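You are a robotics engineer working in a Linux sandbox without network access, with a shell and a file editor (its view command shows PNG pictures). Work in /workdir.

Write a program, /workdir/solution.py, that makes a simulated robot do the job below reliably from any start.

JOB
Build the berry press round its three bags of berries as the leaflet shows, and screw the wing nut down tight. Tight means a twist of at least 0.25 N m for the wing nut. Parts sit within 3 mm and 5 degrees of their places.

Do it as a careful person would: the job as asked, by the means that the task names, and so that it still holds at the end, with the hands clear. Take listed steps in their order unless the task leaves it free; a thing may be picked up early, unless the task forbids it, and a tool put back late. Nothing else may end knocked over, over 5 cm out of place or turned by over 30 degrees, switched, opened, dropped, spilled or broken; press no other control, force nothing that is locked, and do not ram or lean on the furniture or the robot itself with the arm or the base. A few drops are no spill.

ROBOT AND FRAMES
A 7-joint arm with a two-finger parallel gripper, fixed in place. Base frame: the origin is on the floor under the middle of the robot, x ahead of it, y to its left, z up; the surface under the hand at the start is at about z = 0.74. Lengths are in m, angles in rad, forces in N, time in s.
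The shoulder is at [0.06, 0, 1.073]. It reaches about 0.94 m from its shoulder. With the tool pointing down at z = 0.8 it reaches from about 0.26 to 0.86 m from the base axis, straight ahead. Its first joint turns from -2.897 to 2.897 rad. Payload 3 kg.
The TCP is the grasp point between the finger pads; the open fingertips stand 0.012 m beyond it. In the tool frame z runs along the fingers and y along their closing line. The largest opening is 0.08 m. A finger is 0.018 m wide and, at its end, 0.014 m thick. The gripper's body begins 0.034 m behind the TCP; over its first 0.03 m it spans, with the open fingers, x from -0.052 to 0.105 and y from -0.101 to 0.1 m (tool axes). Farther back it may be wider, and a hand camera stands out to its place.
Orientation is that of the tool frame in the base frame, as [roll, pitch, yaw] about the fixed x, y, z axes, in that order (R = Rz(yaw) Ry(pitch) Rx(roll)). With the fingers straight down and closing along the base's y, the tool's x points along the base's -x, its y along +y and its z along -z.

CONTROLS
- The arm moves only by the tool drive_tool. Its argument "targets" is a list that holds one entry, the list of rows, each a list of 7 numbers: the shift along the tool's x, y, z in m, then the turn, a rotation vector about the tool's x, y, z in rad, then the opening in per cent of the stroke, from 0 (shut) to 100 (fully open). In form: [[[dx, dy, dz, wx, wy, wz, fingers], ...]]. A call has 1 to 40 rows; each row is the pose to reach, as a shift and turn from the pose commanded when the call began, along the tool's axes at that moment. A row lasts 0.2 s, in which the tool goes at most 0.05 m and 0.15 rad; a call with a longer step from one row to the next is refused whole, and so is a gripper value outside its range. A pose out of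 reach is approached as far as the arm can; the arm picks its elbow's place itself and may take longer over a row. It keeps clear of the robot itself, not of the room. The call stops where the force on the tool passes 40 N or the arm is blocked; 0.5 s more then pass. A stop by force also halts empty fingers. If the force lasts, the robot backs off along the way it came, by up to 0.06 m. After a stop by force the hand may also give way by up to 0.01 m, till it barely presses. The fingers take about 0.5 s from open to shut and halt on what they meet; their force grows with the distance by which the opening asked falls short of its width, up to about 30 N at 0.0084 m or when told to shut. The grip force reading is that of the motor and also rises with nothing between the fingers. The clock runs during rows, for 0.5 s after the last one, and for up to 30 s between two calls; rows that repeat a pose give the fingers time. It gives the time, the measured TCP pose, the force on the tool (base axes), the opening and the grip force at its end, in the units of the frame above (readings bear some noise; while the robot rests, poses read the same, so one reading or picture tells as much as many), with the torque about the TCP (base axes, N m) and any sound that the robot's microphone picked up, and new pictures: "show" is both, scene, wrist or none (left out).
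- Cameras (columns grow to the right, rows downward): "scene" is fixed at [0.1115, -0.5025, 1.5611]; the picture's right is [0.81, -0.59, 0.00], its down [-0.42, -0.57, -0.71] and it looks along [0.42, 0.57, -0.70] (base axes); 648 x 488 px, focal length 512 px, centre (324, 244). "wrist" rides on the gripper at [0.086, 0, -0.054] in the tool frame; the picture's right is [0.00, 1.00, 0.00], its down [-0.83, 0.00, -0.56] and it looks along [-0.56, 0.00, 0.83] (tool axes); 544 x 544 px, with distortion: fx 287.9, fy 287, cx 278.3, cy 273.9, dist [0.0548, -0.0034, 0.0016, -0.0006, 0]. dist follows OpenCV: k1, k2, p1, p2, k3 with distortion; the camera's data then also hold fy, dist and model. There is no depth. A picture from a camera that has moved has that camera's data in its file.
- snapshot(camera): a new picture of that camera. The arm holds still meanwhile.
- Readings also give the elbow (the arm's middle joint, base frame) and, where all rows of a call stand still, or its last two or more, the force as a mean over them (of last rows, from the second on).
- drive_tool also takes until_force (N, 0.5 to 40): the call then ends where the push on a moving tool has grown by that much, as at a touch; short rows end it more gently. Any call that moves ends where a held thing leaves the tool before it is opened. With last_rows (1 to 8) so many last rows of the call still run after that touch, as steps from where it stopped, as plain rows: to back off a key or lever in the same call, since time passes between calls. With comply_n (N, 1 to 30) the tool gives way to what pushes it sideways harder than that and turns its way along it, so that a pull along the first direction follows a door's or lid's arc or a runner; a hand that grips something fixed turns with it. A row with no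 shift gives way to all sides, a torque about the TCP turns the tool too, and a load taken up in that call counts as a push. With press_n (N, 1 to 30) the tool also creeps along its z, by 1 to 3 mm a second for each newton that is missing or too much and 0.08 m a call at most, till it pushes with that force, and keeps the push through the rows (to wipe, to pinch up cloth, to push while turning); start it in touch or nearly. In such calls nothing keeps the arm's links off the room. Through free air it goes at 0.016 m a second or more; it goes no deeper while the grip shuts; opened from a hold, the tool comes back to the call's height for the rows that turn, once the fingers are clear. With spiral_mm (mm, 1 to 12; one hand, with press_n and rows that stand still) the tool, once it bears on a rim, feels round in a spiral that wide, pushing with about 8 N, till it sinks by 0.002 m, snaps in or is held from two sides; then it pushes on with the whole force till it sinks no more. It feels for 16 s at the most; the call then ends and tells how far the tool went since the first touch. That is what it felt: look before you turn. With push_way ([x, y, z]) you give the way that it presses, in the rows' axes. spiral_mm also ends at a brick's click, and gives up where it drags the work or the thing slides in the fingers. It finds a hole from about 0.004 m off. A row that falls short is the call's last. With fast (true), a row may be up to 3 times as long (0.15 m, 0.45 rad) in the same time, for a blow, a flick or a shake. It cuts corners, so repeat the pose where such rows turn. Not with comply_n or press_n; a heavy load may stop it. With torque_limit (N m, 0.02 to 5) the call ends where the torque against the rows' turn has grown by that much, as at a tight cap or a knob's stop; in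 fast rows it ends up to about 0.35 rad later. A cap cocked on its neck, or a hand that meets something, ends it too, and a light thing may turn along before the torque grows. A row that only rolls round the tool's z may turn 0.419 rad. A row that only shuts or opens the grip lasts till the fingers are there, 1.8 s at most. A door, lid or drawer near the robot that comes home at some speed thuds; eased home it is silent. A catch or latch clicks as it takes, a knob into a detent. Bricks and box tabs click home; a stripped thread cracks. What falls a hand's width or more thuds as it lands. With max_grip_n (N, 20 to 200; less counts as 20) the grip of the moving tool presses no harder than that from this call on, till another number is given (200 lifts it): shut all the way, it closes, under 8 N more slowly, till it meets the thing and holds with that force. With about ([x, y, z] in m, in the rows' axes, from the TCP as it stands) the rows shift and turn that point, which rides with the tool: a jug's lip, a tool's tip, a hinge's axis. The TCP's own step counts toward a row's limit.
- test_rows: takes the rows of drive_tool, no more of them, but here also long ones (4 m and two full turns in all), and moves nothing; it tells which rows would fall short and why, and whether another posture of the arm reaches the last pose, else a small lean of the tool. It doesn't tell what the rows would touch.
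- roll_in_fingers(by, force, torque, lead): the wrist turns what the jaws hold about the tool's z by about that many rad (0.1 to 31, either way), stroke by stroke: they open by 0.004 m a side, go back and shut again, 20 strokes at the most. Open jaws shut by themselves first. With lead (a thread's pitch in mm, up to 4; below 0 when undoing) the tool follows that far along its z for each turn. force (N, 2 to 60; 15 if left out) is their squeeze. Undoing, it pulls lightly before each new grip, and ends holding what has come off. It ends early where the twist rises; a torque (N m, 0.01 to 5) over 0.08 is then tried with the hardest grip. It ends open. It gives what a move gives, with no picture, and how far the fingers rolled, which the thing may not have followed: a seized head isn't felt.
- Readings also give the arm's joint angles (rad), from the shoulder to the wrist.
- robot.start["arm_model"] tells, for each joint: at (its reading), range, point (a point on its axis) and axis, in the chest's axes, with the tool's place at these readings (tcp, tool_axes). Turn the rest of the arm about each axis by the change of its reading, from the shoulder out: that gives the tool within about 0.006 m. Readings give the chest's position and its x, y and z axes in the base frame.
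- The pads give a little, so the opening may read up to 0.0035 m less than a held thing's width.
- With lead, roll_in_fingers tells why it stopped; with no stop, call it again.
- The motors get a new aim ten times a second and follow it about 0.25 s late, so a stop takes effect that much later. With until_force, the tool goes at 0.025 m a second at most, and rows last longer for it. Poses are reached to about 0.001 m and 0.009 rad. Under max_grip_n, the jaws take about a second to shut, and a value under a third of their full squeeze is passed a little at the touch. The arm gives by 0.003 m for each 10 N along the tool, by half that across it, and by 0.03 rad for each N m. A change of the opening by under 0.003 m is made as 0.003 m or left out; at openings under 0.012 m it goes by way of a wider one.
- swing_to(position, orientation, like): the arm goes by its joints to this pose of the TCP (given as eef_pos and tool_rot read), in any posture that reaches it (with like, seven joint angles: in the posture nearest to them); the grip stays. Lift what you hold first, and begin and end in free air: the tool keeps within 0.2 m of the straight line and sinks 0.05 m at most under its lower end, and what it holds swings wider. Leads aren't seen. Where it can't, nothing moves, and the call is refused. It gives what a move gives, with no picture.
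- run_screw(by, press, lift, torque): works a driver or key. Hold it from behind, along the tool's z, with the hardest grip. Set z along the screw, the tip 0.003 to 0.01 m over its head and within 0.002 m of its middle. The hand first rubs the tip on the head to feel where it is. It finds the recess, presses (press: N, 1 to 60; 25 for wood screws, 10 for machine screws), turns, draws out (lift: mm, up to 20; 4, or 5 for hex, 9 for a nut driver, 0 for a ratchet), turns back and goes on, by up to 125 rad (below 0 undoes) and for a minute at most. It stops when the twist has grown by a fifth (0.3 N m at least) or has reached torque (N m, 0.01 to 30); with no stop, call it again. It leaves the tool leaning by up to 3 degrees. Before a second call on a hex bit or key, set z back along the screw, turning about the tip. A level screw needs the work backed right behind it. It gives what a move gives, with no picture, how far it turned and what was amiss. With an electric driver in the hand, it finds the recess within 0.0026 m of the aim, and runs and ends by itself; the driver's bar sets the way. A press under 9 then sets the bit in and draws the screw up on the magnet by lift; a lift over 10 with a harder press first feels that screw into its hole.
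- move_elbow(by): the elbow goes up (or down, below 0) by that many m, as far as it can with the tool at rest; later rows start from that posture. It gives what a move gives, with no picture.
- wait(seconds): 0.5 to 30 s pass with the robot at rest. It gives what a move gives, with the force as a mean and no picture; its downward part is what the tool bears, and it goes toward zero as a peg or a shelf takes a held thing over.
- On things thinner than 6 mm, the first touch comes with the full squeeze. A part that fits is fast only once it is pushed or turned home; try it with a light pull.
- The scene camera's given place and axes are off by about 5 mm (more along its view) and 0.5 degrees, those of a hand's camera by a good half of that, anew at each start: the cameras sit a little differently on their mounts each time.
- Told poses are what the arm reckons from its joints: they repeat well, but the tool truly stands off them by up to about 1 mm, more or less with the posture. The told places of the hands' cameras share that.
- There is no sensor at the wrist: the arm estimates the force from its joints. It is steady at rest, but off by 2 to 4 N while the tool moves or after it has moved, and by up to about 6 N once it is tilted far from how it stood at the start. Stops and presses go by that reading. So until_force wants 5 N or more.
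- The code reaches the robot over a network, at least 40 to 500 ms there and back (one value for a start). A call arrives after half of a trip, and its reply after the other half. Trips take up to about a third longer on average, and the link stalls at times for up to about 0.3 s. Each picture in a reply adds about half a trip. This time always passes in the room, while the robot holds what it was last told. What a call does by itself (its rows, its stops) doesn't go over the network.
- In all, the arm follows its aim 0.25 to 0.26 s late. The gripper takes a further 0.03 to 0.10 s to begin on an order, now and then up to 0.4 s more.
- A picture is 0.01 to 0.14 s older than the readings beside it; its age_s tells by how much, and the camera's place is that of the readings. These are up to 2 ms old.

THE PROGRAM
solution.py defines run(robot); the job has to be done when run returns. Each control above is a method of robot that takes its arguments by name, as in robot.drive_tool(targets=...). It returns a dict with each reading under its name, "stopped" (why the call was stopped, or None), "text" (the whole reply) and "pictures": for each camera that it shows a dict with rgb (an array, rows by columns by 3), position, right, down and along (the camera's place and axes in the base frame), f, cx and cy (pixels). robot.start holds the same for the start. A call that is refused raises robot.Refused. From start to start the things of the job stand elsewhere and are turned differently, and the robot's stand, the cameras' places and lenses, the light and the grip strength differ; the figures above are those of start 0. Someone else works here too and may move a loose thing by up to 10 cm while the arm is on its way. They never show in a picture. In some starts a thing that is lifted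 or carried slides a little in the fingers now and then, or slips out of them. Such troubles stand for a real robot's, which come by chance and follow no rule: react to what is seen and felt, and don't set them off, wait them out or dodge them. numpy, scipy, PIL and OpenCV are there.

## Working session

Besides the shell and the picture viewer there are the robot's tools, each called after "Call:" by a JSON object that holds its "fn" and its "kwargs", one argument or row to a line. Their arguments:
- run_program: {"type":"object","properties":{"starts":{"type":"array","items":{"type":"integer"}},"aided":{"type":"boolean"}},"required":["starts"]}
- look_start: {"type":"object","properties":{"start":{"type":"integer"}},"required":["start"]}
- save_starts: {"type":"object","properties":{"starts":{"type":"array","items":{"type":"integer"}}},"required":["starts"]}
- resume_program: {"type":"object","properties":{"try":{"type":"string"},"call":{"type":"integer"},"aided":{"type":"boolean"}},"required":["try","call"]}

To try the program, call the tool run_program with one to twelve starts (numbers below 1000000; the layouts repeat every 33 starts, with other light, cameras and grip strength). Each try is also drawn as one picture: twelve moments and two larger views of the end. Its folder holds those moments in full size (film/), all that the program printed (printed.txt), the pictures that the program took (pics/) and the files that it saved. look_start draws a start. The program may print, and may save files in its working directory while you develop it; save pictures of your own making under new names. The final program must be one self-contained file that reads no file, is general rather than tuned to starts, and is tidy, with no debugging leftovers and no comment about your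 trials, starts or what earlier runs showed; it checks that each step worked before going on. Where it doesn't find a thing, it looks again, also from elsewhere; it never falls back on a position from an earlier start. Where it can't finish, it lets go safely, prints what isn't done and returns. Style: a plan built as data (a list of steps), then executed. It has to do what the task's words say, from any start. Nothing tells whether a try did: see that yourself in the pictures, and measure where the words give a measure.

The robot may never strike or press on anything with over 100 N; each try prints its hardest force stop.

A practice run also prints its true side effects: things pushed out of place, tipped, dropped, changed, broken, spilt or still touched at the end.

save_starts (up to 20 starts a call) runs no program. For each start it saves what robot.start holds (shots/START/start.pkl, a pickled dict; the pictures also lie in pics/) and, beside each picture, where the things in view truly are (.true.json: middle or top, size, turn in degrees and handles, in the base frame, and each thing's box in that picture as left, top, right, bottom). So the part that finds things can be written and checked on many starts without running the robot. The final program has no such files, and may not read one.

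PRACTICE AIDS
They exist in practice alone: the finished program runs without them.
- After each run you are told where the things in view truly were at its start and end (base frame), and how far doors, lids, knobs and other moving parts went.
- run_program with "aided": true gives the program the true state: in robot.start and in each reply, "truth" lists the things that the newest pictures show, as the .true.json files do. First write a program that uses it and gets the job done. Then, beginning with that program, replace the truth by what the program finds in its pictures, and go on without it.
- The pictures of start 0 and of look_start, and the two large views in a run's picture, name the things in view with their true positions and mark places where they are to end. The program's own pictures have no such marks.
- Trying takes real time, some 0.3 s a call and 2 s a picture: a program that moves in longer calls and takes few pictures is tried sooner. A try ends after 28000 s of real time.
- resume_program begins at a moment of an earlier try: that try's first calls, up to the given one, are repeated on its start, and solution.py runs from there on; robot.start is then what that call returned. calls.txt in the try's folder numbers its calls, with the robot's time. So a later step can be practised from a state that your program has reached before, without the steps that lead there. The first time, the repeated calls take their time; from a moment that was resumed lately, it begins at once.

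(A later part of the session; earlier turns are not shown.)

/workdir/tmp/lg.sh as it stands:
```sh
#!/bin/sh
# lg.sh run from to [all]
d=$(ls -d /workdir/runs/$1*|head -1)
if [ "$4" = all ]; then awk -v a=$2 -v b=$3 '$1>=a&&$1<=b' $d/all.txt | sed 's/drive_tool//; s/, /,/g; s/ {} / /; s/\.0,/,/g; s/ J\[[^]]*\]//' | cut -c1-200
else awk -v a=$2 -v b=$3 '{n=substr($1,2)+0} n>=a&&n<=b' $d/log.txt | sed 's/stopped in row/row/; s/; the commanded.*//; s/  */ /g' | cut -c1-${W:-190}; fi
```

```bash
cd /workdir && ls && ls dev && wc -l dev/p*.py && cat dev/p6_job.py
```

```text
dev
final.py
pics
runs
shots
solution.py
start0
tmp
ba.py
dbg.py
e1.py
e10.py
e11.py
e12.py
e2.py
e3.py
e4.py
e5.py
e6.py
e7.py
e8.py
e9.py
ed.py
geo.py
lib0.py
lib1.py
mk.sh
p1_geo.py
p2_shapes.py
p3_view.py
p4_find.py
p5_arm.py
p6_job.py
res.py
tools.py
   98 dev/p1_geo.py
  171 dev/p2_shapes.py
  159 dev/p3_view.py
  145 dev/p4_find.py
  157 dev/p5_arm.py
  768 dev/p6_job.py
 1498 total
# ---------------------------------------------------------------- the parts and how they are handled

@dataclass(eq=False)
class Part:
    """Heights are those of the part's underside above the table."""
    shape: Shape
    count: int
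    width: float            # between the pads
    slack: float            # how much wider the jaws open to take it
    grips: list             # poses of the hand in the part's frame
    turns: tuple = ()       # turns about its axis that are as good in its seat
    entry: float = 0.0      # where it begins to enter its seat
    engaged: float = 0.0    # from here down it may be let go
    room: float = 1.2 * MM  # kept between the hand and the press
    tolerance: float = 2.6 * MM
    play: tuple = (1.2 * MM, 1.2 * MM, 0.0)
    levels: tuple = (4 * MM,)       # at which it is searched for
    wobble: tuple = (2 * MM, 0.4 * MM, 2 * MM, 0.01, 0.05, 0.01)
    standing: np.ndarray = None     # of a fallen stave: the frame that it has when it stands

    @property
    def kind(self):
        return self if self.standing is None else STAVES


@dataclass(eq=False)
class Thing:
    part: Part
    pose: np.ndarray
    misses: int = 0


def alike(one, other):
    return one.part is other.part and apart(one.pose, other.pose) < 7 * MM


ALL_ROUND = np.arange(0, 360, 10) * DEG
BOTH_WAYS = np.array([0, math.pi])
FLOOR, SOCKET_TOP, STAVE_TOP, SPINDLE_TOP = 36 * MM, 51 * MM, 151 * MM, 194 * MM

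BAGS = Part(BAG, 3, 46.5 * MM, 22 * MM, [hand_at(69 * MM * UP, yaw, lean * DEG) for lean in (13, 17, 21) for yaw in ALL_ROUND],
            ALL_ROUND, entry=SOCKET_TOP, engaged=FLOOR + 3.5 * MM)
STAVES = Part(STAVE, 10, 9.3 * MM, 18 * MM,
              [hand_at(z * MM * UP, yaw, lean * DEG) for z, lean in ((117, 0), (116, 10), (115, 20), (115, 30), (121, 0)) for yaw in BOTH_WAYS],
              BOTH_WAYS, entry=SOCKET_TOP, engaged=SOCKET_TOP - 2.5 * MM, room=2.7 * MM, play=(2.5 * MM, 0.7 * MM, 0.0))
HOOPS = Part(HOOP, 1, 15 * MM, 16 * MM,
             [hand_at(74 * MM * heading(at) + 23.5 * MM * UP, at + side * math.pi / 2) for at in ALL_ROUND for side in (1, -1)],
             ALL_ROUND, entry=STAVE_TOP, engaged=STAVE_TOP - 4 * MM, tolerance=2.1 * MM,
             wobble=(1.5 * MM, 0.7 * MM, 2 * MM, 0.03, 0.04, 0.02))
BOARDS = Part(BOARD, 1, 45.8 * MM, 16 * MM, [hand_at(30 * MM * heading(yaw) + 27.2 * MM * UP, yaw) for yaw in BOTH_WAYS],
              BOTH_WAYS, entry=SPINDLE_TOP, engaged=118 * MM)
BLOCKS = Part(BLOCK, 1, 52 * MM, 18 * MM, [hand_at(24.5 * MM * UP, yaw) for yaw in ALL_ROUND],
              ALL_ROUND, entry=SPINDLE_TOP, engaged=146 * MM)
WASHERS = Part(WASHER, 1, 39.4 * MM, 18 * MM, [hand_at(z * MM * UP, yaw) for z in (10, 13) for yaw in ALL_ROUND],
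               ALL_ROUND, entry=SPINDLE_TOP, engaged=186 * MM, levels=(12 * MM, 4 * MM))
NUTS = Part(NUT, 1, 30.8 * MM, 18 * MM, [hand_at(24 * MM * UP, yaw) for yaw in BOTH_WAYS],
            ALL_ROUND, entry=SPINDLE_TOP, engaged=191 * MM)
PARTS = (BAGS, STAVES, HOOPS, BOARDS, BLOCKS, WASHERS, NUTS)


def end_grips(level, backs, rolls):
    """Grips across either end of a fallen stave, with the camera beyond that end."""
    return [upright(yaw=end) @ frame((along * MM, 0, level * MM), spin([roll * DEG, 0, 0]))
            @ hand_at(np.zeros(3), math.pi, -lean * DEG) @ frame((0, 0, -back * MM))
            for end, along, back, lean, roll in grid(BOTH_WAYS, range(46, 20, -4), backs, (0, 15), rolls)]


FALLEN = (
    Part(FLAT_STAVE, 0, 34 * MM, 11 * MM, end_grips(5, (5, 8.3, 10), (-15, 0, 15)), levels=(3 * MM, 19 * MM),
         wobble=(2 * MM, 0.7 * MM, 2 * MM, 0.1, 0.05, 0.01), standing=frame((-57.5 * MM, 0, 5 * MM), [[0, 0, 1], [1, 0, 0], [0, 1, 0]])),
    Part(EDGE_STAVE, 0, 9.3 * MM, 12 * MM, end_grips(28, (2, 7), (0,)),
         standing=frame((-57.5 * MM, 0, 17 * MM), [[0, 0, 1], [0, -1, 0], [1, 0, 0]])),
)

SLIDES = grid(span(6 * MM, 1.5 * MM), [0], np.arange(-9, 13, 1.5) * MM, [0], span(14 * DEG, DEG), [0])
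NUDGES = grid(span(6 * MM, MM), span(6 * MM, MM), [0], [0], [0], span(3 * DEG, DEG))
PERCHES = grid(span(4 * MM, 2 * MM), span(4 * MM, 2 * MM), np.arange(0, 25, 2) * MM, span(0.06, 0.03), span(0.06, 0.03), [0])
TURNS = grid([0], [0], span(3 * MM, 1.5 * MM), [0], [0], span(60 * DEG, 3 * DEG))
SEARCH = np.array([(0, 0, 0), (0, 0, 0), (1, 0, 0), (-1, 0, 0), (0, 1, 0), (0, -1, 0), (2, 0, 0), (-2, 0, 0)])

SURVEYS = (  # x, y, distance of the camera, turn of the hand against its bearing
    [(0.64, 0.45, 0.43, 160 * DEG), (0.62, 0.13, 0.43, 160 * DEG), (0.62, -0.19, 0.43, 160 * DEG)],
    [(x, y, 0.33, 90 * DEG) for x, ys in ((0.5, (-0.25, 0.0, 0.25, 0.5)), (0.7, (0.5, 0.25, 0.0, -0.25))) for y in ys],
)
CALIBRATION_POSES = (  # turn against the bearing, offset from the spindle, height, lean
    (170 * DEG, 0.01, 0.25, 0.0), (85 * DEG, 0.01, 0.25, 0.2), (0.0, 0.03, 0.26, 0.4), (0.0, -0.03, 0.24, -0.15), (-90 * DEG, 0.01, 0.25, 0.0))
TIGHT = 0.55


# ---------------------------------------------------------------- the job

class Job:
    def __init__(self, robot):
        self.arm = Arm(robot)
        self.pan = None
        self.trays = []
        self.loose = []         # things still to be fitted
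        self.built = []         # things in the press, with poses in the pan's frame
        self.held = None        # the thing in the hand, with its pose in the hand's frame
        self.taken_from = None
        self.mirages = []       # sightings that a close look did not bear out
        self.slots = []         # the holders from which staves were taken
        self.dropped_at = None  # where a stave was lost
        self.tray_home = None

    # -------- what is where

    def press(self):
        return [] if self.pan is None else [(PAN, self.pan)] + [(t.part.shape, self.pan @ t.pose) for t in self.built]

    def scenery(self, without=None):
        return (self.press() + [(TRAY, pose) for pose in self.trays] + [(SLOT, pose) for pose in self.slots]
                + [(t.part.shape, t.pose) for t in self.loose if t is not without])

    def in_hand(self):
        return [(self.held.part.shape, self.arm.pose @ self.held.pose)] if self.held else []

    def tray_under(self, pose):
        return next((tray for tray in self.trays if np.all(np.abs((inverse(tray) @ pose)[:2, 3]) < (0.167, 0.14))), None)

    def ground(self, pose):
        return TABLE + (0.0 if self.tray_under(pose) is None else 4 * MM)

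    # -------- moving about

    def go(self, *targets, **options):
        """A move that nothing should stop."""
        stopped = self.arm.move(*targets, **options)
        self.check_hold()
        if stopped:
            raise Trouble(f"the arm was stopped: {stopped}")

    def check_hold(self):
        if self.held and self.arm.gap < self.held.part.width - 5 * MM:
            part, self.held = self.held.part, None
            self.loose.append(Thing(part, self.taken_from))
            self.dropped_at = self.taken_from if part.kind is STAVES else self.dropped_at
            raise Trouble(f"the {part.shape.name} slipped out of the fingers")

    def safe_height(self, hand, over_press):
        """The height of the hand at which it and its load clear the things below."""
        points = hand_points(self.arm.gap)
        if self.held:
            points = np.vstack([points, carry(self.held.pose, self.held.part.shape.hull)])
        return TABLE + (0.222 if over_press else 0.142) - (points @ hand[2, :3]).min()

    def travel(self, target):
        """Up, over and down to the target."""
        if self.arm.contorted():
            self.go(at_height(self.arm.aim, max(self.arm.aim[2, 3], self.safe_height(self.arm.aim, True) + 0.06)))
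            self.arm.unwind(hand_at(SHOULDER + 0.5 * heading(bearing(self.arm.aim)) + 0.08 * UP, bearing(self.arm.aim)))
        start = self.arm.aim
        route = [at_height(start, max(start[2, 3], self.safe_height(start, self.pan is None or apart(start, self.pan) < 0.15)))]
        end = at_height(target, max(target[2, 3], self.safe_height(target, self.pan is None or apart(target, self.pan) < 0.15)))
        legs = math.ceil(apart(start, target) / 0.15)
        for k in range(1, legs):
            stop = between(route[0], end, k / legs)
            stop = at_height(stop, max(stop[2, 3], self.safe_height(stop, self.pan is None or apart(stop, self.pan) < 0.25)))
            while stretch(stop) > LONGEST_STRETCH:
                stop = shifted(stop, -0.01 * heading(bearing(stop)))
            route.append(stop)
        self.go(route[0], *route, end, end, target, target, rest=0)
        self.arm.settle()

    def viewpoint(self, place, distance, turn, lean=0.3):
        """The reachable pose of the hand from which the camera has the place in the middle of its free view."""
        yaw = bearing(frame(place)) + turn
        for lean in np.arange(lean, -0.5, -0.1):
            hand = hand_at(place, yaw, lean)
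            camera = hand @ self.arm.mount
            ray = camera[:3, :3] @ [0, -0.28, 0.96]
            hand = shifted(hand, place - distance * ray - camera[:3, 3])
            if reachable(hand):
                return hand
        while stretch(hand) > EASY_STRETCH:
            hand = shifted(hand, -0.01 * heading(bearing(hand)))
        return hand

    def look_from(self, hand):
        self.travel(hand)
        return self.arm.look()

    def handiest(self, hands, opening, things, also=lambda hand: 0.0):
        """The index of the pose with the most room and the least stretch, or None if none will do."""
        points, now = hand_points(opening), tilt_and_yaw(self.arm.aim)[1]
        costs = []
        for hand in hands:
            cost = math.inf
            if reachable(hand):
                placed = carry(hand, points)
                room = clearance(placed, things)
                if room > 0.5 * MM and placed[:, 2].min() > self.ground(hand) + 0.5 * MM:
                    tilt, yaw = tilt_and_yaw(hand)
                    cost = (max(0.0, 7 * MM - room) / MM + 0.3 * max(0.0, stretch(hand) - EASY_STRETCH) / MM
                            + 4 * np.linalg.norm(tilt) + 0.2 * abs(yaw - now) + also(hand))
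            costs.append(cost)
        return int(np.argmin(costs)) if min(costs) < math.inf else None

    # -------- finding things

    def survey(self):
        """Looks over the table until the pan and all loose parts are found."""
        if not self.held:
            self.arm.opening = FULLY_OPEN
        fallen, views = self.find_fallen(), []
        for stops in SURVEYS:
            if abs(stops[-1][1] - self.arm.aim[1, 3]) < abs(stops[0][1] - self.arm.aim[1, 3]):
                stops = stops[::-1]
            views += [self.look_from(self.viewpoint(np.array([x, y, TABLE]), distance, turn)) for x, y, distance, turn in stops]
            if self.pan is None:
                self.pan = self.pan_among(views, ROUGHLY_RESTING)
            if self.pan is not None and self.take_stock(views, fallen):
                return
        if self.pan is None:
            raise Trouble("the pan is not to be seen")

    def pan_among(self, views, sigma=RESTING):
        """The pan's pose as seen best, wherever it stands in the views."""
        found = []
        for view in views:
            found += sightings(view, PAN, TABLE, view.eye, 0.3, self.in_hand(), 4, sigma)
            if self.built:
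                riders = [(t.part.shape, t.pose) for t in self.built]
                guesses = [pose for _, pose in found]
                if any(shape is HOOP for shape, _ in riders):
                    guesses += sweep(view, HOOP, TABLE + 133.5 * MM, view.eye, 0.3, 2)
                found = [self.loaded_pan(view, guess, riders) for guess in guesses]
        score, pose = max(found, key=lambda sighting: sighting[0], default=(0.0, None))
        return at_height(pose, TABLE) if score > 0.5 else None

    def loaded_pan(self, view, guess, riders):
        """Fits the pan at a guessed place, with what is built on it, over all its turns."""
        fits = []
        for yaw in yaw_of(self.pan) + span(45 * DEG, 3 * DEG):
            pose = upright(*guess[:2, 3], TABLE, yaw)
            things = [(PAN, pose)] + [(shape, pose @ seat) for shape, seat in riders]
            seen = [(view.edges(shape, place, things + self.in_hand()), place) for shape, place in things]
            fits.append((sum(len(edges) * view.scores(edges, place, view.soft) for edges, place in seen), pose, things))
        _, pose, things = max(fits, key=lambda fit: fit[0])
        return track(view, PAN, pose, things[1:] + self.in_hand(), NUDGES, RESTING)[::-1]

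    def take_stock(self, views, fallen):
        """Lists the trays and the loose parts anew; tells whether all were found."""
        known = self.built + fallen + ([self.held] if self.held else [])
        wanted = {part: part.count - sum(t.part.kind is part for t in known) for part in PARTS}
        trays, found = [], []
        for view in views:
            trays += sightings(view, TRAY, TABLE, view.eye, 0.25, self.press(), 3)
            for part in PARTS:
                for level in part.levels if wanted[part] > 0 else ():
                    found += [(score, Thing(part, pose), view) for score, pose in
                              sightings(view, part.shape, TABLE + level, view.eye, 0.3, self.press(), 3 + 3 * wanted[part]) if score > 0.48]
        self.trays, self.loose = [], list(fallen)
        for score, pose in sorted(trays, key=lambda sighting: -sighting[0]):
            if score > 0.45 and all(apart(pose, tray) > 0.27 for tray in self.trays):
                self.trays.append(turned_like(pose, upright(), math.pi))
        for _, thing, view in sorted(found, key=lambda sighting: -sighting[0] - self.likelihood(sighting[1])):
            taken = self.press() + [(t.part.shape, t.pose) for t in self.loose]
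            # Off the trays, a picture on the leaflet may look like a part, but not from two places.
            borne_out = self.tray_under(thing.pose) is not None or any(alike(thing, t) for _, t, other in found if other is not view)
            if (wanted[thing.part] > 0 and borne_out and not any(alike(thing, t) for t in self.mirages + self.loose)
                    and not any(overlap((thing.part.shape, thing.pose), other) for other in taken)):
                self.loose.append(thing)
                wanted[thing.part] -= 1
        return max(wanted.values()) <= 0

    def find_fallen(self):
        """Looks from three sides for staves that lie near the place where one was lost."""
        if self.dropped_at is None or sum(thing.part is STAVES for thing in self.built) == STAVES.count:
< truncated lines 313-496 >
...oduct(self.trays, grid((-0.127, -0.06, 0.07), span(0.1, 0.05), ALL_ROUND)):
            place = tray @ upright(x, y, 4 * MM, yaw)
            hand = place @ inverse(self.held.pose @ part.standing)
            if hand[0, 2] > 0.4 and 70 * DEG < abs(twist(hand)) < 125 * DEG and reachable(hand):
                room = clearance(np.vstack([carry(hand, points), carry(place, STAVE.hull)]), self.scenery())
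                places += [(min(room, 0.02) - 0.02 * stretch(hand), place, hand)] if room > 5 * MM else []
        if not places:
            raise Trouble("there is no room to stand the stave up")
        _, place, hand = max(places, key=lambda option: option[0])
        erect = hand_at(hand[:3, 3] + 0.12 * UP, tilt_and_yaw(hand)[1])
        self.travel(erect)
        self.go(shifted(hand, 0.08 * UP))
        self.watch_held(self.arm.look())
        hand = place @ inverse(self.held.pose @ part.standing)
        self.go(shifted(hand, 8 * MM * UP), step=0.02)
        self.arm.feel(-0.014 * UP, 7)
        self.check_hold()
        self.release()
        self.loose.append(Thing(STAVES, place))
        self.go(erect)

    # -------- the tray

    def slide_tray(self, tray, distance):
        """Hooks both fingertips on the tray's near rim and slides it along its length; gives its new pose."""
        start, rim = (-0.148, -0.155) if distance < 0 else (-0.19, -0.179)
        hand = tray @ hand_at((start, 0, 0.0185), 0.0, -8 * DEG)
        self.arm.opening = 0.06
        self.travel(shifted(hand, 0.03 * UP))
        self.arm.feel(-0.03 * UP)
        if self.arm.pose[2, 3] < hand[2, 3] + 4 * MM:
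            self.arm.feel((rim - start + distance) * tray[:3, 0], 30)
            self.arm.shift(-math.copysign(6 * MM, distance) * tray[:3, 0])
        self.go(shifted(self.arm.aim, 0.05 * UP), step=0.02)
        moved = self.find_tray(tray @ upright(distance / 2))
        self.slots = [moved @ inverse(tray) @ slot if apart(slot, tray) < 0.2 else slot for slot in self.slots]
        return moved

    def find_tray(self, tray):
        """Measures a tray that is near the given pose."""
        view = self.look_from(self.viewpoint(tray[:3, 3], 0.4, 0.0, 0.0))
        found = sightings(view, TRAY, TABLE, tray[:3, 3], 0.13, self.press(), 3)
        if not found or found[0][0] < 0.4:
            raise Trouble("the tray is not to be seen")
        tray = turned_like(found[0][1], upright(), math.pi)
        self.trays = [pose for pose in self.trays if apart(pose, tray) > 0.25] + [tray]
        return tray

    def draw_near(self, thing):
        """Pulls the tray towards the robot until the thing on it is within easy reach."""
        tray = self.tray_under(thing.pose)
        if tray is None:
            return
        distance = next((d for d in np.arange(0.01, 0.2, 0.01) if self.choose_grip(thing, -d * tray[:3, 0]) is not None), None)
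        if distance is not None:
            tray = self.find_tray(tray)
            self.tray_home = tray if self.tray_home is None else self.tray_home
            self.slide_tray(tray, -distance - 0.015)
            self.survey()

    def return_tray(self):
        if self.tray_home is None:
            return
        tray = self.find_tray(min(self.trays + [self.tray_home @ upright(-0.1)], key=lambda pose: apart(pose, self.tray_home)))
        for _ in range(3):
            distance = (inverse(tray) @ self.tray_home)[0, 3]
            if distance < 0.02:
                self.tray_home = None
                return
            tray = self.slide_tray(tray, distance - 0.008)
        raise Trouble("the tray did not slide back")

    # -------- fitting a part

    def lowest(self, seat):
        """How low the held part's underside can go at its seat before the hand would touch the press."""
        part = self.held.part
        points = carry(self.pan @ seat @ inverse(self.held.pose), hand_points(part.width + 12 * MM))
        for rise in np.arange(-3, 30, 0.5) * MM:
            if clearance(points + rise * UP, self.press()) > part.room:
                return seat[2, 3] + rise
        return math.inf

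    def choose_turn(self, seat):
        """The seat, turned in the one of its equal ways that suits the hand best."""
        part = self.held.part
        seats = [seat @ upright(yaw=turn) for turn in part.turns]
        hands = [self.pan @ at_height(pose, max(pose[2, 3], part.engaged)) @ inverse(self.held.pose) for pose in seats]

        def preference(hand):
            cost = 0.0 if reachable(at_height(hand, self.safe_height(hand, True))) else math.inf
            if part is NUTS:        # leaves the wrist room for half a turn
                cost += 5 * abs(twist(hand) - 135 * DEG)
            return cost

        best = self.handiest(hands, part.width + 12 * MM, self.press(), preference)
        if best is None:
            raise Trouble(f"the hand cannot bring the {part.shape.name} to its place")
        return seats[best]

    def hover(self, seat, height):
        return self.pan @ at_height(seat, height) @ inverse(self.held.pose)

    def insert(self, seat):
        """Lowers the held part into its seat, until it may be let go; gives the seat as turned."""
        part = self.held.part
        for aside in SEARCH:
            seat = self.choose_turn(seat)
            self.travel(self.hover(seat, SPINDLE_TOP + 0.02))
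            view = self.arm.look()
            self.watch_held(view)
            if not self.watch_pan(view):
                continue
            self.go(self.hover(seat, SPINDLE_TOP + 0.02), self.hover(seat, part.entry + 8 * MM), step=0.03)
            if part.entry < SPINDLE_TOP and not self.watch_pan(self.arm.look()):
                continue
            self.arm.centre(self.held.pose[:3, 3], carry(self.pan @ seat, aside * part.play))
            self.arm.feel((TABLE + self.lowest(seat) - self.underside()) * UP)
            self.check_hold()
            if self.underside() < TABLE + part.engaged:
                return seat
            self.go(shifted(self.arm.aim, (TABLE + part.entry + 8 * MM - self.underside()) * UP), step=0.01)
        raise Trouble(f"the {part.shape.name} does not go into its place")

    def underside(self):
        return (self.arm.pose @ self.held.pose)[2, 3]

    def release(self):
        self.arm.jaws(self.held.part.width + 12 * MM)
        self.held = None
        self.go(shifted(self.arm.aim, 0.02 * UP), shifted(self.arm.aim, 0.085 * UP), step=0.02, rest=1)

    def inspect(self, part, seat):
        """Looks whether the part sits in its seat, and mends small faults; if it sits askew, it counts as loose again."""
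        sigma = (3 * MM, 3 * MM, 1e-5, 1e-5, 1e-5, 1e-5) if part is BAGS else (1.5 * MM, 1.5 * MM, 3 * MM, 0.02, 0.02, 0.03)
        middle = part.shape.hull[:, 2].max() / 2 * UP
        askew = []
        for turn in (None, 0.0, 120 * DEG, 0.0, 120 * DEG):
            if turn is not None:
                self.travel(self.viewpoint(carry(self.pan @ seat, 2 * middle), 0.22, turn, 0.0))
            view = self.arm.look()
            self.built.append(Thing(part, seat))
            try:
                still = self.watch_pan(view)
            finally:
                self.built.pop()
            goal = self.pan @ seat
            pose, score = track(view, part.shape, goal, self.press(), NUDGES if part is BAGS else PERCHES, sigma)
            if not still or score < 0.35:
                continue
            off = carry(pose, middle) - carry(goal, middle)
            skew = tilt_of(pose) if part is NUTS else angle_between(turned_like(pose, goal, part.shape.period), goal)
            miss = np.linalg.norm(off) if skew < 4.5 * DEG else math.inf
            if miss < part.tolerance or part is STAVES and miss < 9 * MM and self.tap_home(goal):
                self.built.append(Thing(part, seat))
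                return
            if part is HOOPS and miss < 9 * MM and abs(off[2]) < 2 * MM:
                self.centre_hoop(goal, off * [1, 1, 0])
                continue
            askew.append(Thing(part, pose))
            if len(askew) == 2:
                break
        self.loose += askew[-1:]
        raise Trouble(f"the {part.shape.name} does not sit in its place")

    def centre_hoop(self, goal, off):
        """Pushes the hoop back to the middle from outside, with the shut fingertips."""
        angle = math.atan2(off[1], off[0])
        hands = [hand_at(goal[:3, 3] + 89.6 * MM * heading(angle) + 25 * MM * UP, angle + turn) for turn in BOTH_WAYS]
        best = self.handiest(hands, 0.0, self.press())
        if best is not None:
            back = off + 6 * MM * heading(angle)
            self.arm.opening = 0.0
            self.travel(shifted(hands[best], back))
            self.arm.feel(hands[best][:3, 3] - self.arm.pose[:3, 3], 8)
            self.go(shifted(self.arm.aim, back), shifted(self.arm.aim, back + 0.06 * UP), step=0.02)

    def tap_home(self, stave):
        """Presses on the stave's top with the shut fingertips; tells whether it then stands at its full depth."""
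        hand = min((stave @ hand_at(127 * MM * UP, yaw) for yaw in BOTH_WAYS),
                   key=lambda hand: angle_between(hand, self.arm.aim) + 9 * (not reachable(hand)))
        self.arm.opening = 0.0
        self.travel(shifted(hand, 0.02 * UP))
        self.arm.feel(-0.022 * UP, 14)
        height = self.arm.pose[2, 3] - hand[2, 3]
        self.go(shifted(hand, 0.05 * UP), step=0.02)
        return height < 1.5 * MM

    def fit(self, part, seat):
        self.fetch(part)
        seat = self.insert(seat)
        self.release()
        self.inspect(part, seat)

    # -------- the nut

    def start_nut(self, part, seat):
        """Sets the nut on the spindle and gives it its first half turn."""
        self.fetch(part)
        self.insert(seat)
        self.half_turn(0.2)
        seat = self.nut_in_hand()
        self.release()
        self.inspect(part, seat)

    def nut_in_hand(self):
        pose = inverse(self.pan) @ self.arm.pose @ self.held.pose
        return upright(z=pose[2, 3], yaw=yaw_of(pose))

    def half_turn(self, step):
        """Turns the held nut clockwise as far as the wrist goes; tells whether it met resistance."""
        return self.arm.roll(min(math.pi, twist(self.arm.aim) - TWIST_RANGE[0]), step, press_n=5, torque_limit=TIGHT)

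    def watch_nut(self, nut):
        """Looks at the nut from above, the wrist wound back; gives the hand's pose for the next grip."""
        def grip():
            return max((self.pan @ nut.pose @ grip for grip in nut.part.grips), key=lambda hand: twist(hand) * reachable(hand))

        for _ in range(4):
            above = shifted(grip(), 0.03 * UP)
            if apart(above, self.arm.aim) < 0.01:
                self.arm.roll(twist(self.arm.aim) - twist(above), 0.4)
            else:
                self.travel(above)
            view = self.arm.look()
            if self.watch_pan(view):
                pose, score = track(view, NUT, self.pan @ nut.pose, self.press()[:-1], TURNS, (MM, MM, 3 * MM, 0.01, 0.01, 1.0))
                if score > 0.35:
                    pose = inverse(self.pan) @ pose
                    nut.pose = upright(z=pose[2, 3], yaw=yaw_of(pose))
                    return grip()
        raise Trouble("the nut is not to be seen on the spindle")

    def screw_down(self, seat_height):
        """Runs the nut down by half turns, with a look before each new grip, and tightens it."""
        arm, nut, tight = self.arm, self.built[-1], False
        for _ in range(24):
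            hand = self.watch_nut(nut)
            down = nut.pose[2, 3] < seat_height + 2.2 * MM
            if tight and down:
                return
            arm.settle()
            self.go(shifted(hand, 0.03 * UP))
            arm.feel(-0.03 * UP, 12)
            if arm.pose[2, 3] < hand[2, 3] + 3 * MM:
                arm.jaws(0.0)
            if abs(arm.gap - nut.part.width) < 3.5 * MM:
                self.held = Thing(nut.part, inverse(hand) @ self.pan @ nut.pose)
                stopped = self.half_turn(0.15 if down else 0.3)
                tight = stopped and down and self.holds_twist()
                if stopped and not down:
                    arm.roll(max(-math.pi, twist(arm.aim) - TWIST_RANGE[1]), 0.2, torque_limit=2 * TIGHT)
                nut.pose, self.held = self.nut_in_hand(), None
            arm.jaws(nut.part.width + 14 * MM)
            self.go(at_height(arm.aim, hand[2, 3] + 0.03), step=0.02)
        raise Trouble("the nut does not get tight")

    def holds_twist(self):
        """Winds on in small steps until the fingers bear on the wings with well over the twist asked."""
        for _ in range(45):
            if twist(self.arm.aim) < TWIST_RANGE[0] or self.arm.roll(0.022):
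                break
            if self.arm.reading["wrist_torque"][2] > TIGHT + 0.1:
                return True
        return False

    # -------- ending

    def let_go(self):
        """Sets down what is still in the hand and leaves the hand clear above the table."""
        if self.held:
            hand = self.taken_from @ inverse(self.held.pose)
            self.travel(shifted(hand, 0.03 * UP))
            self.arm.feel(-0.032 * UP)
            self.release()
        self.go(at_height(self.arm.aim, max(self.arm.aim[2, 3], TABLE + 0.3)))


def on_ring(radius, angle, z):
    return upright(*(radius * heading(angle))[:2], z, angle + math.pi / 2)


# Seats are in the pan's frame, whose x points to the spout.
PLAN = [
    ("find the pan and the parts", Job.survey, ()),
    ("measure the pan and the camera", Job.calibrate, ()),
    *((f"stand bag {k + 1} between the ribs", Job.fit, (BAGS, on_ring(34 * MM, angle, FLOOR))) for k, angle in enumerate(RIBS + 60 * DEG)),
    *((f"stand stave {k + 1} in its socket", Job.fit, (STAVES, on_ring(69.7 * MM, angle, FLOOR))) for k, angle in enumerate(SOCKETS)),
    ("push the tray back", Job.return_tray, ()),
    ("put the hoop over the staves", Job.fit, (HOOPS, upright(z=133.5 * MM))),
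    ("lay the board on the bags", Job.fit, (BOARDS, upright(z=114 * MM, yaw=math.pi / 2))),
    ("put the block on the board", Job.fit, (BLOCKS, upright(z=142 * MM))),
    ("put the washer on the block", Job.fit, (WASHERS, upright(z=172 * MM))),
    ("start the wing nut on the spindle", Job.start_nut, (NUTS, upright(z=178 * MM))),
    ("screw the wing nut down tight", Job.screw_down, (178 * MM,)),
]
ATTEMPTS = 10


def carry_out(job, name, action, arguments):
    for _ in range(ATTEMPTS):
        try:
            action(job, *arguments)
            return True
        except (Trouble, ValueError, cv2.error) as trouble:
            print(f"{name}: {trouble}")
    return False


def run(robot):
    job = Job(robot)
    left = list(PLAN)
    while left and carry_out(job, *left[0]):
        left.pop(0)
    carry_out(job, "let go", Job.let_go, ())
    print("Not done: " + "; ".join(name for name, *_ in left) if left else "The press is built and the wing nut is tight.")
```

```bash
cd /workdir && ls runs/032_start107 runs/032_start107/pics | head -80; tmp/lg.sh 032_start107 1 45 | cut -c1-260
```

```text
runs/032_start107:
all.txt
calls.txt
film
film.png
log.txt
pics
printed.txt
solution.py
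views.pkl

runs/032_start107/pics:
000_scene.json
000_scene.png
000_wrist.json
000_wrist.png
003_wrist.json
003_wrist.png
005_wrist.json
005_wrist.png
008_wrist.json
008_wrist.png
011_wrist.json
011_wrist.png
014_wrist.json
014_wrist.png
017_wrist.json
017_wrist.png
019_wrist.json
019_wrist.png
022_wrist.json
022_wrist.png
025_wrist.json
025_wrist.png
027_wrist.json
027_wrist.png
036_wrist.json
036_wrist.png
038_wrist.json
038_wrist.png
043_wrist.json
043_wrist.png
046_wrist.json
046_wrist.png
048_wrist.json
048_wrist.png
051_wrist.json
051_wrist.png
053_wrist.json
053_wrist.png
056_wrist.json
056_wrist.png
059_wrist.json
059_wrist.png
061_wrist.json
061_wrist.png
064_wrist.json
064_wrist.png
066_wrist.json
066_wrist.png
069_wrist.json
069_wrist.png
071_wrist.json
071_wrist.png
073_wrist.json
073_wrist.png
076_wrist.json
076_wrist.png
079_wrist.json
079_wrist.png
081_wrist.json
081_wrist.png
088_wrist.json
088_wrist.png
090_wrist.json
090_wrist.png
096_wrist.json
096_wrist.png
099_wrist.json
099_wrist.png
[6 15s] track pan 0.76 n 606 [ 0. -0.1 0. ] [-0.1 -0. -0. ]
[6 15s] track pan 0.32 n 632 [-0.2 1.9 -2.1] [-0.1 -0.1 -0.5]
[6 15s] track pan 0.15 n 645 [ 0.5 -0.2 0.1] [ 0. -0.1 -0.5]
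[6 15s] track pan 0.12 n 688 [ 0.2 -0.1 -0.6] [-0.1 0.1 0.1]
[6 15s] track pan 0.78 n 718 [0.4 0.1 0.3] [ 0.3 -0.6 -0.1]
[6 15s] track pan 0.18 n 728 [-0.1 -0.3 -2. ] [-0.1 -0. 0. ]
[6 15s] track pan 0.19 n 728 [-0.2 -0.4 0.3] [ 0.1 0. -0.1]
[6 15s] track pan 0.27 n 730 [ 3.4 -5.6 -0.8] [ 0.1 -0.1 1.9]
[6 15s] stock True pan (601.7 85.0 740.0 y-178.7 t0.4) trays ['(579.0 -206.8 740.0 y0.9 t0.0)', '(577.1 395.5 740.0 y2.7 t0.0)'] ['stave(502 392 744)', 'stave(590 345 744)', 'stave(587 396 7
[6 15s] STEP measure the pan and the camera
[8 34s] track pan 0.82 n 692 [ 3.4 -1.2 4.7] [ 0.2 -0.2 1.1]
[8 34s] track pan 0.19 n 697 [-0.1 0.3 -0.2] [ 0.1 -0. 0.1]
[8 34s] track pan 0.22 n 693 [0.1 0.3 0.4] [ 0.1 -0. -0.6]
[10 40s] track pan 0.85 n 712 [ 0. -0. 0.] [-0. -0. -0.]
[10 40s] track pan 0.31 n 709 [-0.1 0.8 -0.6] [ 0. 0.2 -0.3]
[10 40s] track pan 0.29 n 707 [-0. 0.4 -0.4] [ 0.1 0. -0.1]
[12 46s] track pan 0.85 n 715 [-0. 0. 0.] [ 0. 0. -0.]
[12 46s] track pan 0.24 n 718 [ 0.4 -0. -0.2] [ 0. -0.1 0.8]
[12 46s] track pan 0.19 n 713 [0.1 0.5 0.3] [ 0.3 -0.1 0.1]
[14 50s] track pan 0.87 n 674 [-1.9 0.8 2.5] [-0.3 0.6 -0. ]
[14 50s] track pan 0.25 n 690 [ 7.4 0.5 -2.3] [ 0. -0.1 -2. ]
[14 50s] track pan 0.24 n 691 [-0.2 0.1 0.1] [0.2 0.1 0.1]
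[16 56s] track pan 0.81 n 700 [-2.2 2.7 5. ] [ 0.2 -0.2 -0.4]
[16 56s] track pan 0.19 n 687 [0.3 0. 0.6] [-0.1 -0. 0.3]
[16 56s] track pan 0.22 n 695 [-0. 0.1 -0.1] [0.1 0.1 0. ]
[16 56s] mount [ 86.3 -0.7 -51.5] pan (601.5 86.9 740.0 y-178.9 t0.0)
[16 56s] STEP stand bag 1 between the ribs
[20 70s] tri bag 0.72 (677.3 489.7 744.2 y-0.0 t0.3)
[20 70s] tri bag 0.15 (708.2 482.8 765.0 y0.0 t2.9)
[20 70s] close True bag (676.9 489.6 744.0 y-0.0 t0.0) hand (677.7 491.1 883.4 y-30.0 t12.8)
[26 89s] track bag held 0.62 n 124 [ 0.8 0. -0.8] [0.2 0.1 0.1]
[26 89s] held (-14.7 -0.3 66.7 y-30.6 t13.0)
[26 89s] track pan 0.90 n 656 [ 0.2 -0.1 -0. ] [-0. -0. -0.]
[28 93s] track pan 0.93 n 493 [-0.4 0.2 0. ] [-0. -0. 0.1]
[29 93s] stop {'until_force': 9.0} [0.5853, 0.057, 0.8453] F [0.0, -2.2, 1.9] T [0.13, 0.19, -0.05] gap 0.0451 row 11: touch
[29 98s] in (-0.2 -0.5 1.0 y-0.1 t0.2) F [0.0, -2.2, 1.9]
[32 102s] track pan 0.91 n 639 [ 0.2 -0.3 0. ] [-0. -0. 0.]
[32 102s] track bag 0.70 n 136 [ 0.3 -0.7 0. ] [ 0. -0. -0.]
[32 102s] STEP stand bag 2 between the ribs
[36 110s] close False bag (681.4 400.8 744.0 y0.0 t0.0) hand (681.6 400.7 882.9 y140.0 t13.0)
[36 110s] !! stand bag 2 between the ribs: the bag is not where it was seen
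[42 129s] stock False pan (601.5 86.7 740.0 y-178.7 t0.0) trays ['(577.6 -204.9 740.0 y0.9 t0.0)', '(576.9 394.9 740.0 y2.8 t0.0)'] ['stave(501 392 744)', 'stave(588 345 744)', 'stave(586 39
```

```bash
cd /workdir && sed -n 310,500p dev/p6_job.py
```

```text
                continue
            self.pan = at_height(upright(*found[0][1][:3, 3], yaw_of(found[0][1])), TABLE)
            views, poses = views[-4:] + [view], poses[-4:] + [found[0][1]]
            if len(views) == 5:
                mount, pan = calibrate(views, poses, self.arm.mount)
                fits = [refine([view], PAN, pan, [], RESTING) for view in views]
                if all(score > 0.6 and apart(pose, pan) < 0.9 * MM for pose, score in fits):
                    self.arm.mount = mount
                    self.pan = pan @ upright(yaw=SOCKETS[np.argmax(sum(spout_scores(view, pan, []) for view in views))])
                    return
                for view in views:
                    view.mount = self.arm.mount
        raise Trouble("the views of the pan do not agree")

    def watch_pan(self, view):
        """Updates the pan's pose; tells whether it still stood where it was last seen."""
        others = self.scenery()[1:] + self.in_hand()
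        if len(view.edges(PAN, self.pan, others)) < 60:
            return True
        pose, score = track(view, PAN, self.pan, others, NUDGES, (1.5 * MM, 1.5 * MM, 1e-5, 1e-5, 1e-5, 0.015))
        if score > 0.5:
            still, self.pan = apart(pose, self.pan) < 3 * MM, pose
            return still
        self.find_pan()
        return False

    def find_pan(self):
        for turn, distance in ((0.0, 0.42), (90 * DEG, 0.42), (170 * DEG, 0.48)):
            pan = self.pan_among([self.look_from(self.viewpoint(self.pan[:3, 3], distance, turn, 0.0))])
            if pan is not None:
                self.pan = pan
                return
        raise Trouble("the pan is not to be seen")

    def close_look(self, thing, hand):
        """Measures a loose thing from two places over the hand's grip on it; tells whether it is there."""
        part, others = thing.part, self.scenery(thing)
        aside = min((shifted(hand, side * hand[:3, 1] + 0.1 * UP) for side in (-0.045, 0.045)), key=stretch)
        views = [self.look_from(aside), self.look_from(shifted(hand, 0.07 * UP))]
        if part in FALLEN:
            found = [anneal(views, part.shape, thing.pose, others)]
        else:
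            levels = {round(z, 3) for z in (thing.pose[2, 3], self.ground(thing.pose))}
            found = [triangulate(views, part.shape, pose, others)
                     for z in levels for _, pose in sightings(views[1], part.shape, z, thing.pose[:3, 3], 0.025, others, 2)]
        score, pose = max(found, key=lambda sighting: sighting[0], default=(0.0, None))
        if score < 0.45:
            return False
        if tilt_of(pose) < 3 * DEG:
            z = self.ground(pose) if pose[2, 3] < self.ground(pose) + 3 * MM else pose[2, 3]
            pose, _ = refine(views, part.shape, upright(*pose[:2, 3], z, yaw_of(pose)), others, RESTING)
        thing.pose = turned_like(pose, thing.pose, part.shape.period)
        return True

    # -------- taking a part

    def next_loose(self, part):
        """The nearest of its kind, the awkward ones last; but the farthest bag, so that the tray is drawn near only once."""
        if not any(thing.part.kind is part for thing in self.loose):
            self.survey()
        things = [thing for thing in self.loose if thing.part.kind is part]
        if not things:
            self.mirages = []
            raise Trouble(f"no {part.shape.name} is to be seen")
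        return min(things, key=lambda t: (t.part in FALLEN, t.misses, apart(t.pose, frame(SHOULDER)) * (-1 if part is BAGS else 1)))

    def choose_grip(self, thing, nearer=np.zeros(3)):
        """The best grip on the thing, if it and its surroundings were shifted by nearer."""
        part = thing.part
        things = [(shape, shifted(pose, nearer)) for shape, pose in self.scenery(thing)]
        hands = [shifted(thing.pose, nearer) @ grip for grip in part.grips]
        best = self.handiest(hands, part.width + part.slack, things, lambda hand: 300 * hand[2, 3])
        return None if best is None else part.grips[best]

    def fetch(self, part):
        while not self.held or self.held.part is not part:
            if self.held:
                self.stand_up()
            thing = self.next_loose(part)
            if self.choose_grip(thing) is None:
                self.draw_near(thing)
                thing = self.next_loose(part)
            try:
                grip = self.home_in(thing)
            except Trouble:     # the table is to be looked over again, without this sighting
                self.mirages.append(thing)
                if part is STAVES and self.dropped_at is None:
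                    self.dropped_at = thing.pose
                self.loose = []
                raise
            self.grasp(thing, grip)

    def home_in(self, thing):
        """Looks closely until the hand is over the thing; gives the grip to take."""
        part, grip = thing.part, self.choose_grip(thing)
        self.arm.opening = part.width + part.slack
        for _ in range(4):
            if grip is None:
                break
            expected = thing.pose
            if not self.close_look(thing, expected @ grip):
                raise Trouble(f"the {part.shape.name} is not where it was seen")
            grip = self.choose_grip(thing)
            if grip is not None and apart(thing.pose, expected) < 15 * MM:
                return grip
        raise Trouble(f"the hand cannot get at the {part.shape.name}")

    def grasp(self, thing, grip):
        part, hand = thing.part, thing.pose @ grip
        above = carry(thing.pose, part.shape.hull)[:, 2].max() - carry(hand, hand_points(0.0))[:, 2].min() + 6 * MM
        self.go(at_height(hand, self.arm.aim[2, 3]), shifted(hand, above * UP), step=0.02)
        self.arm.centre(np.zeros(3), hand[:3, 3])
        if apart(self.arm.pose, hand) < 3 * MM:
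            self.arm.feel((hand[2, 3] - self.arm.pose[2, 3]) * UP, 10)
        if self.arm.pose[2, 3] - hand[2, 3] < 3 * MM:
            self.arm.jaws(0.0)
        if abs(self.arm.gap - part.width) > 3.5 * MM:
            self.arm.jaws(part.width + part.slack)
            self.go(shifted(self.arm.aim, 0.05 * UP), step=0.02)
            thing.misses += 1
            raise Trouble(f"the fingers missed the {part.shape.name}")
        self.loose.remove(thing)
        self.held = Thing(part, inverse(at_height(hand, self.arm.pose[2, 3])) @ thing.pose)
        self.taken_from, self.mirages = thing.pose, []
        if part is STAVES and self.tray_under(thing.pose) is not None and not any(apart(thing.pose, slot) < 0.04 for slot in self.slots):
            self.slots.append(thing.pose)
        self.go(shifted(self.arm.aim, 0.025 * UP), step=0.01, rest=0)

    def watch_held(self, view):
        """Measures how the part sits in the fingers."""
        part = self.held.part
        pose, score = track(view, part.shape, view.hand @ self.held.pose, self.press(), SLIDES, part.wobble, view.hand)
        if part is STAVES:
            pose, _ = refine([view], FOOTED_STAVE, swung_to_foot(view, pose), [], part.wobble, view.hand, reaches=(2.0, 1.5))
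        if score > 0.3:
            self.held.pose = inverse(view.hand) @ pose

    def stand_up(self):
        """Turns the hand level to stand the fallen stave in it on a free place of a tray."""
        part = self.held.part
        if inverse(self.held.pose)[0, 3] < 0:
            self.held.pose, self.taken_from = (pose @ upright(yaw=math.pi) for pose in (self.held.pose, self.taken_from))
        places, points = [], np.vstack([WRIST, hand_points(part.width + 12 * MM)])
        for tray, (x, y, yaw) in itertools.product(self.trays, grid((-0.127, -0.06, 0.07), span(0.1, 0.05), ALL_ROUND)):
            place = tray @ upright(x, y, 4 * MM, yaw)
            hand = place @ inverse(self.held.pose @ part.standing)
            if hand[0, 2] > 0.4 and 70 * DEG < abs(twist(hand)) < 125 * DEG and reachable(hand):
                room = clearance(np.vstack([carry(hand, points), carry(place, STAVE.hull)]), self.scenery())
                places += [(min(room, 0.02) - 0.02 * stretch(hand), place, hand)] if room > 5 * MM else []
        if not places:
            raise Trouble("there is no room to stand the stave up")
        _, place, hand = max(places, key=lambda option: option[0])
        erect = hand_at(hand[:3, 3] + 0.12 * UP, tilt_and_yaw(hand)[1])
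        self.travel(erect)
        self.go(shifted(hand, 0.08 * UP))
        self.watch_held(self.arm.look())
        hand = place @ inverse(self.held.pose @ part.standing)
        self.go(shifted(hand, 8 * MM * UP), step=0.02)
        self.arm.feel(-0.014 * UP, 7)
        self.check_hold()
        self.release()
        self.loose.append(Thing(STAVES, place))
        self.go(erect)

    # -------- the tray

    def slide_tray(self, tray, distance):
        """Hooks both fingertips on the tray's near rim and slides it along its length; gives its new pose."""
        start, rim = (-0.148, -0.155) if distance < 0 else (-0.19, -0.179)
        hand = tray @ hand_at((start, 0, 0.0185), 0.0, -8 * DEG)
        self.arm.opening = 0.06
        self.travel(shifted(hand, 0.03 * UP))
        self.arm.feel(-0.03 * UP)
        if self.arm.pose[2, 3] < hand[2, 3] + 4 * MM:
            self.arm.feel((rim - start + distance) * tray[:3, 0], 30)
            self.arm.shift(-math.copysign(6 * MM, distance) * tray[:3, 0])
        self.go(shifted(self.arm.aim, 0.05 * UP), step=0.02)
        moved = self.find_tray(tray @ upright(distance / 2))
        self.slots = [moved @ inverse(tray) @ slot if apart(slot, tray) < 0.2 else slot for slot in self.slots]
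        return moved

    def find_tray(self, tray):
        """Measures a tray that is near the given pose."""
        view = self.look_from(self.viewpoint(tray[:3, 3], 0.4, 0.0, 0.0))
        found = sightings(view, TRAY, TABLE, tray[:3, 3], 0.13, self.press(), 3)
        if not found or found[0][0] < 0.4:
            raise Trouble("the tray is not to be seen")
        tray = turned_like(found[0][1], upright(), math.pi)
        self.trays = [pose for pose in self.trays if apart(pose, tray) > 0.25] + [tray]
        return tray
```

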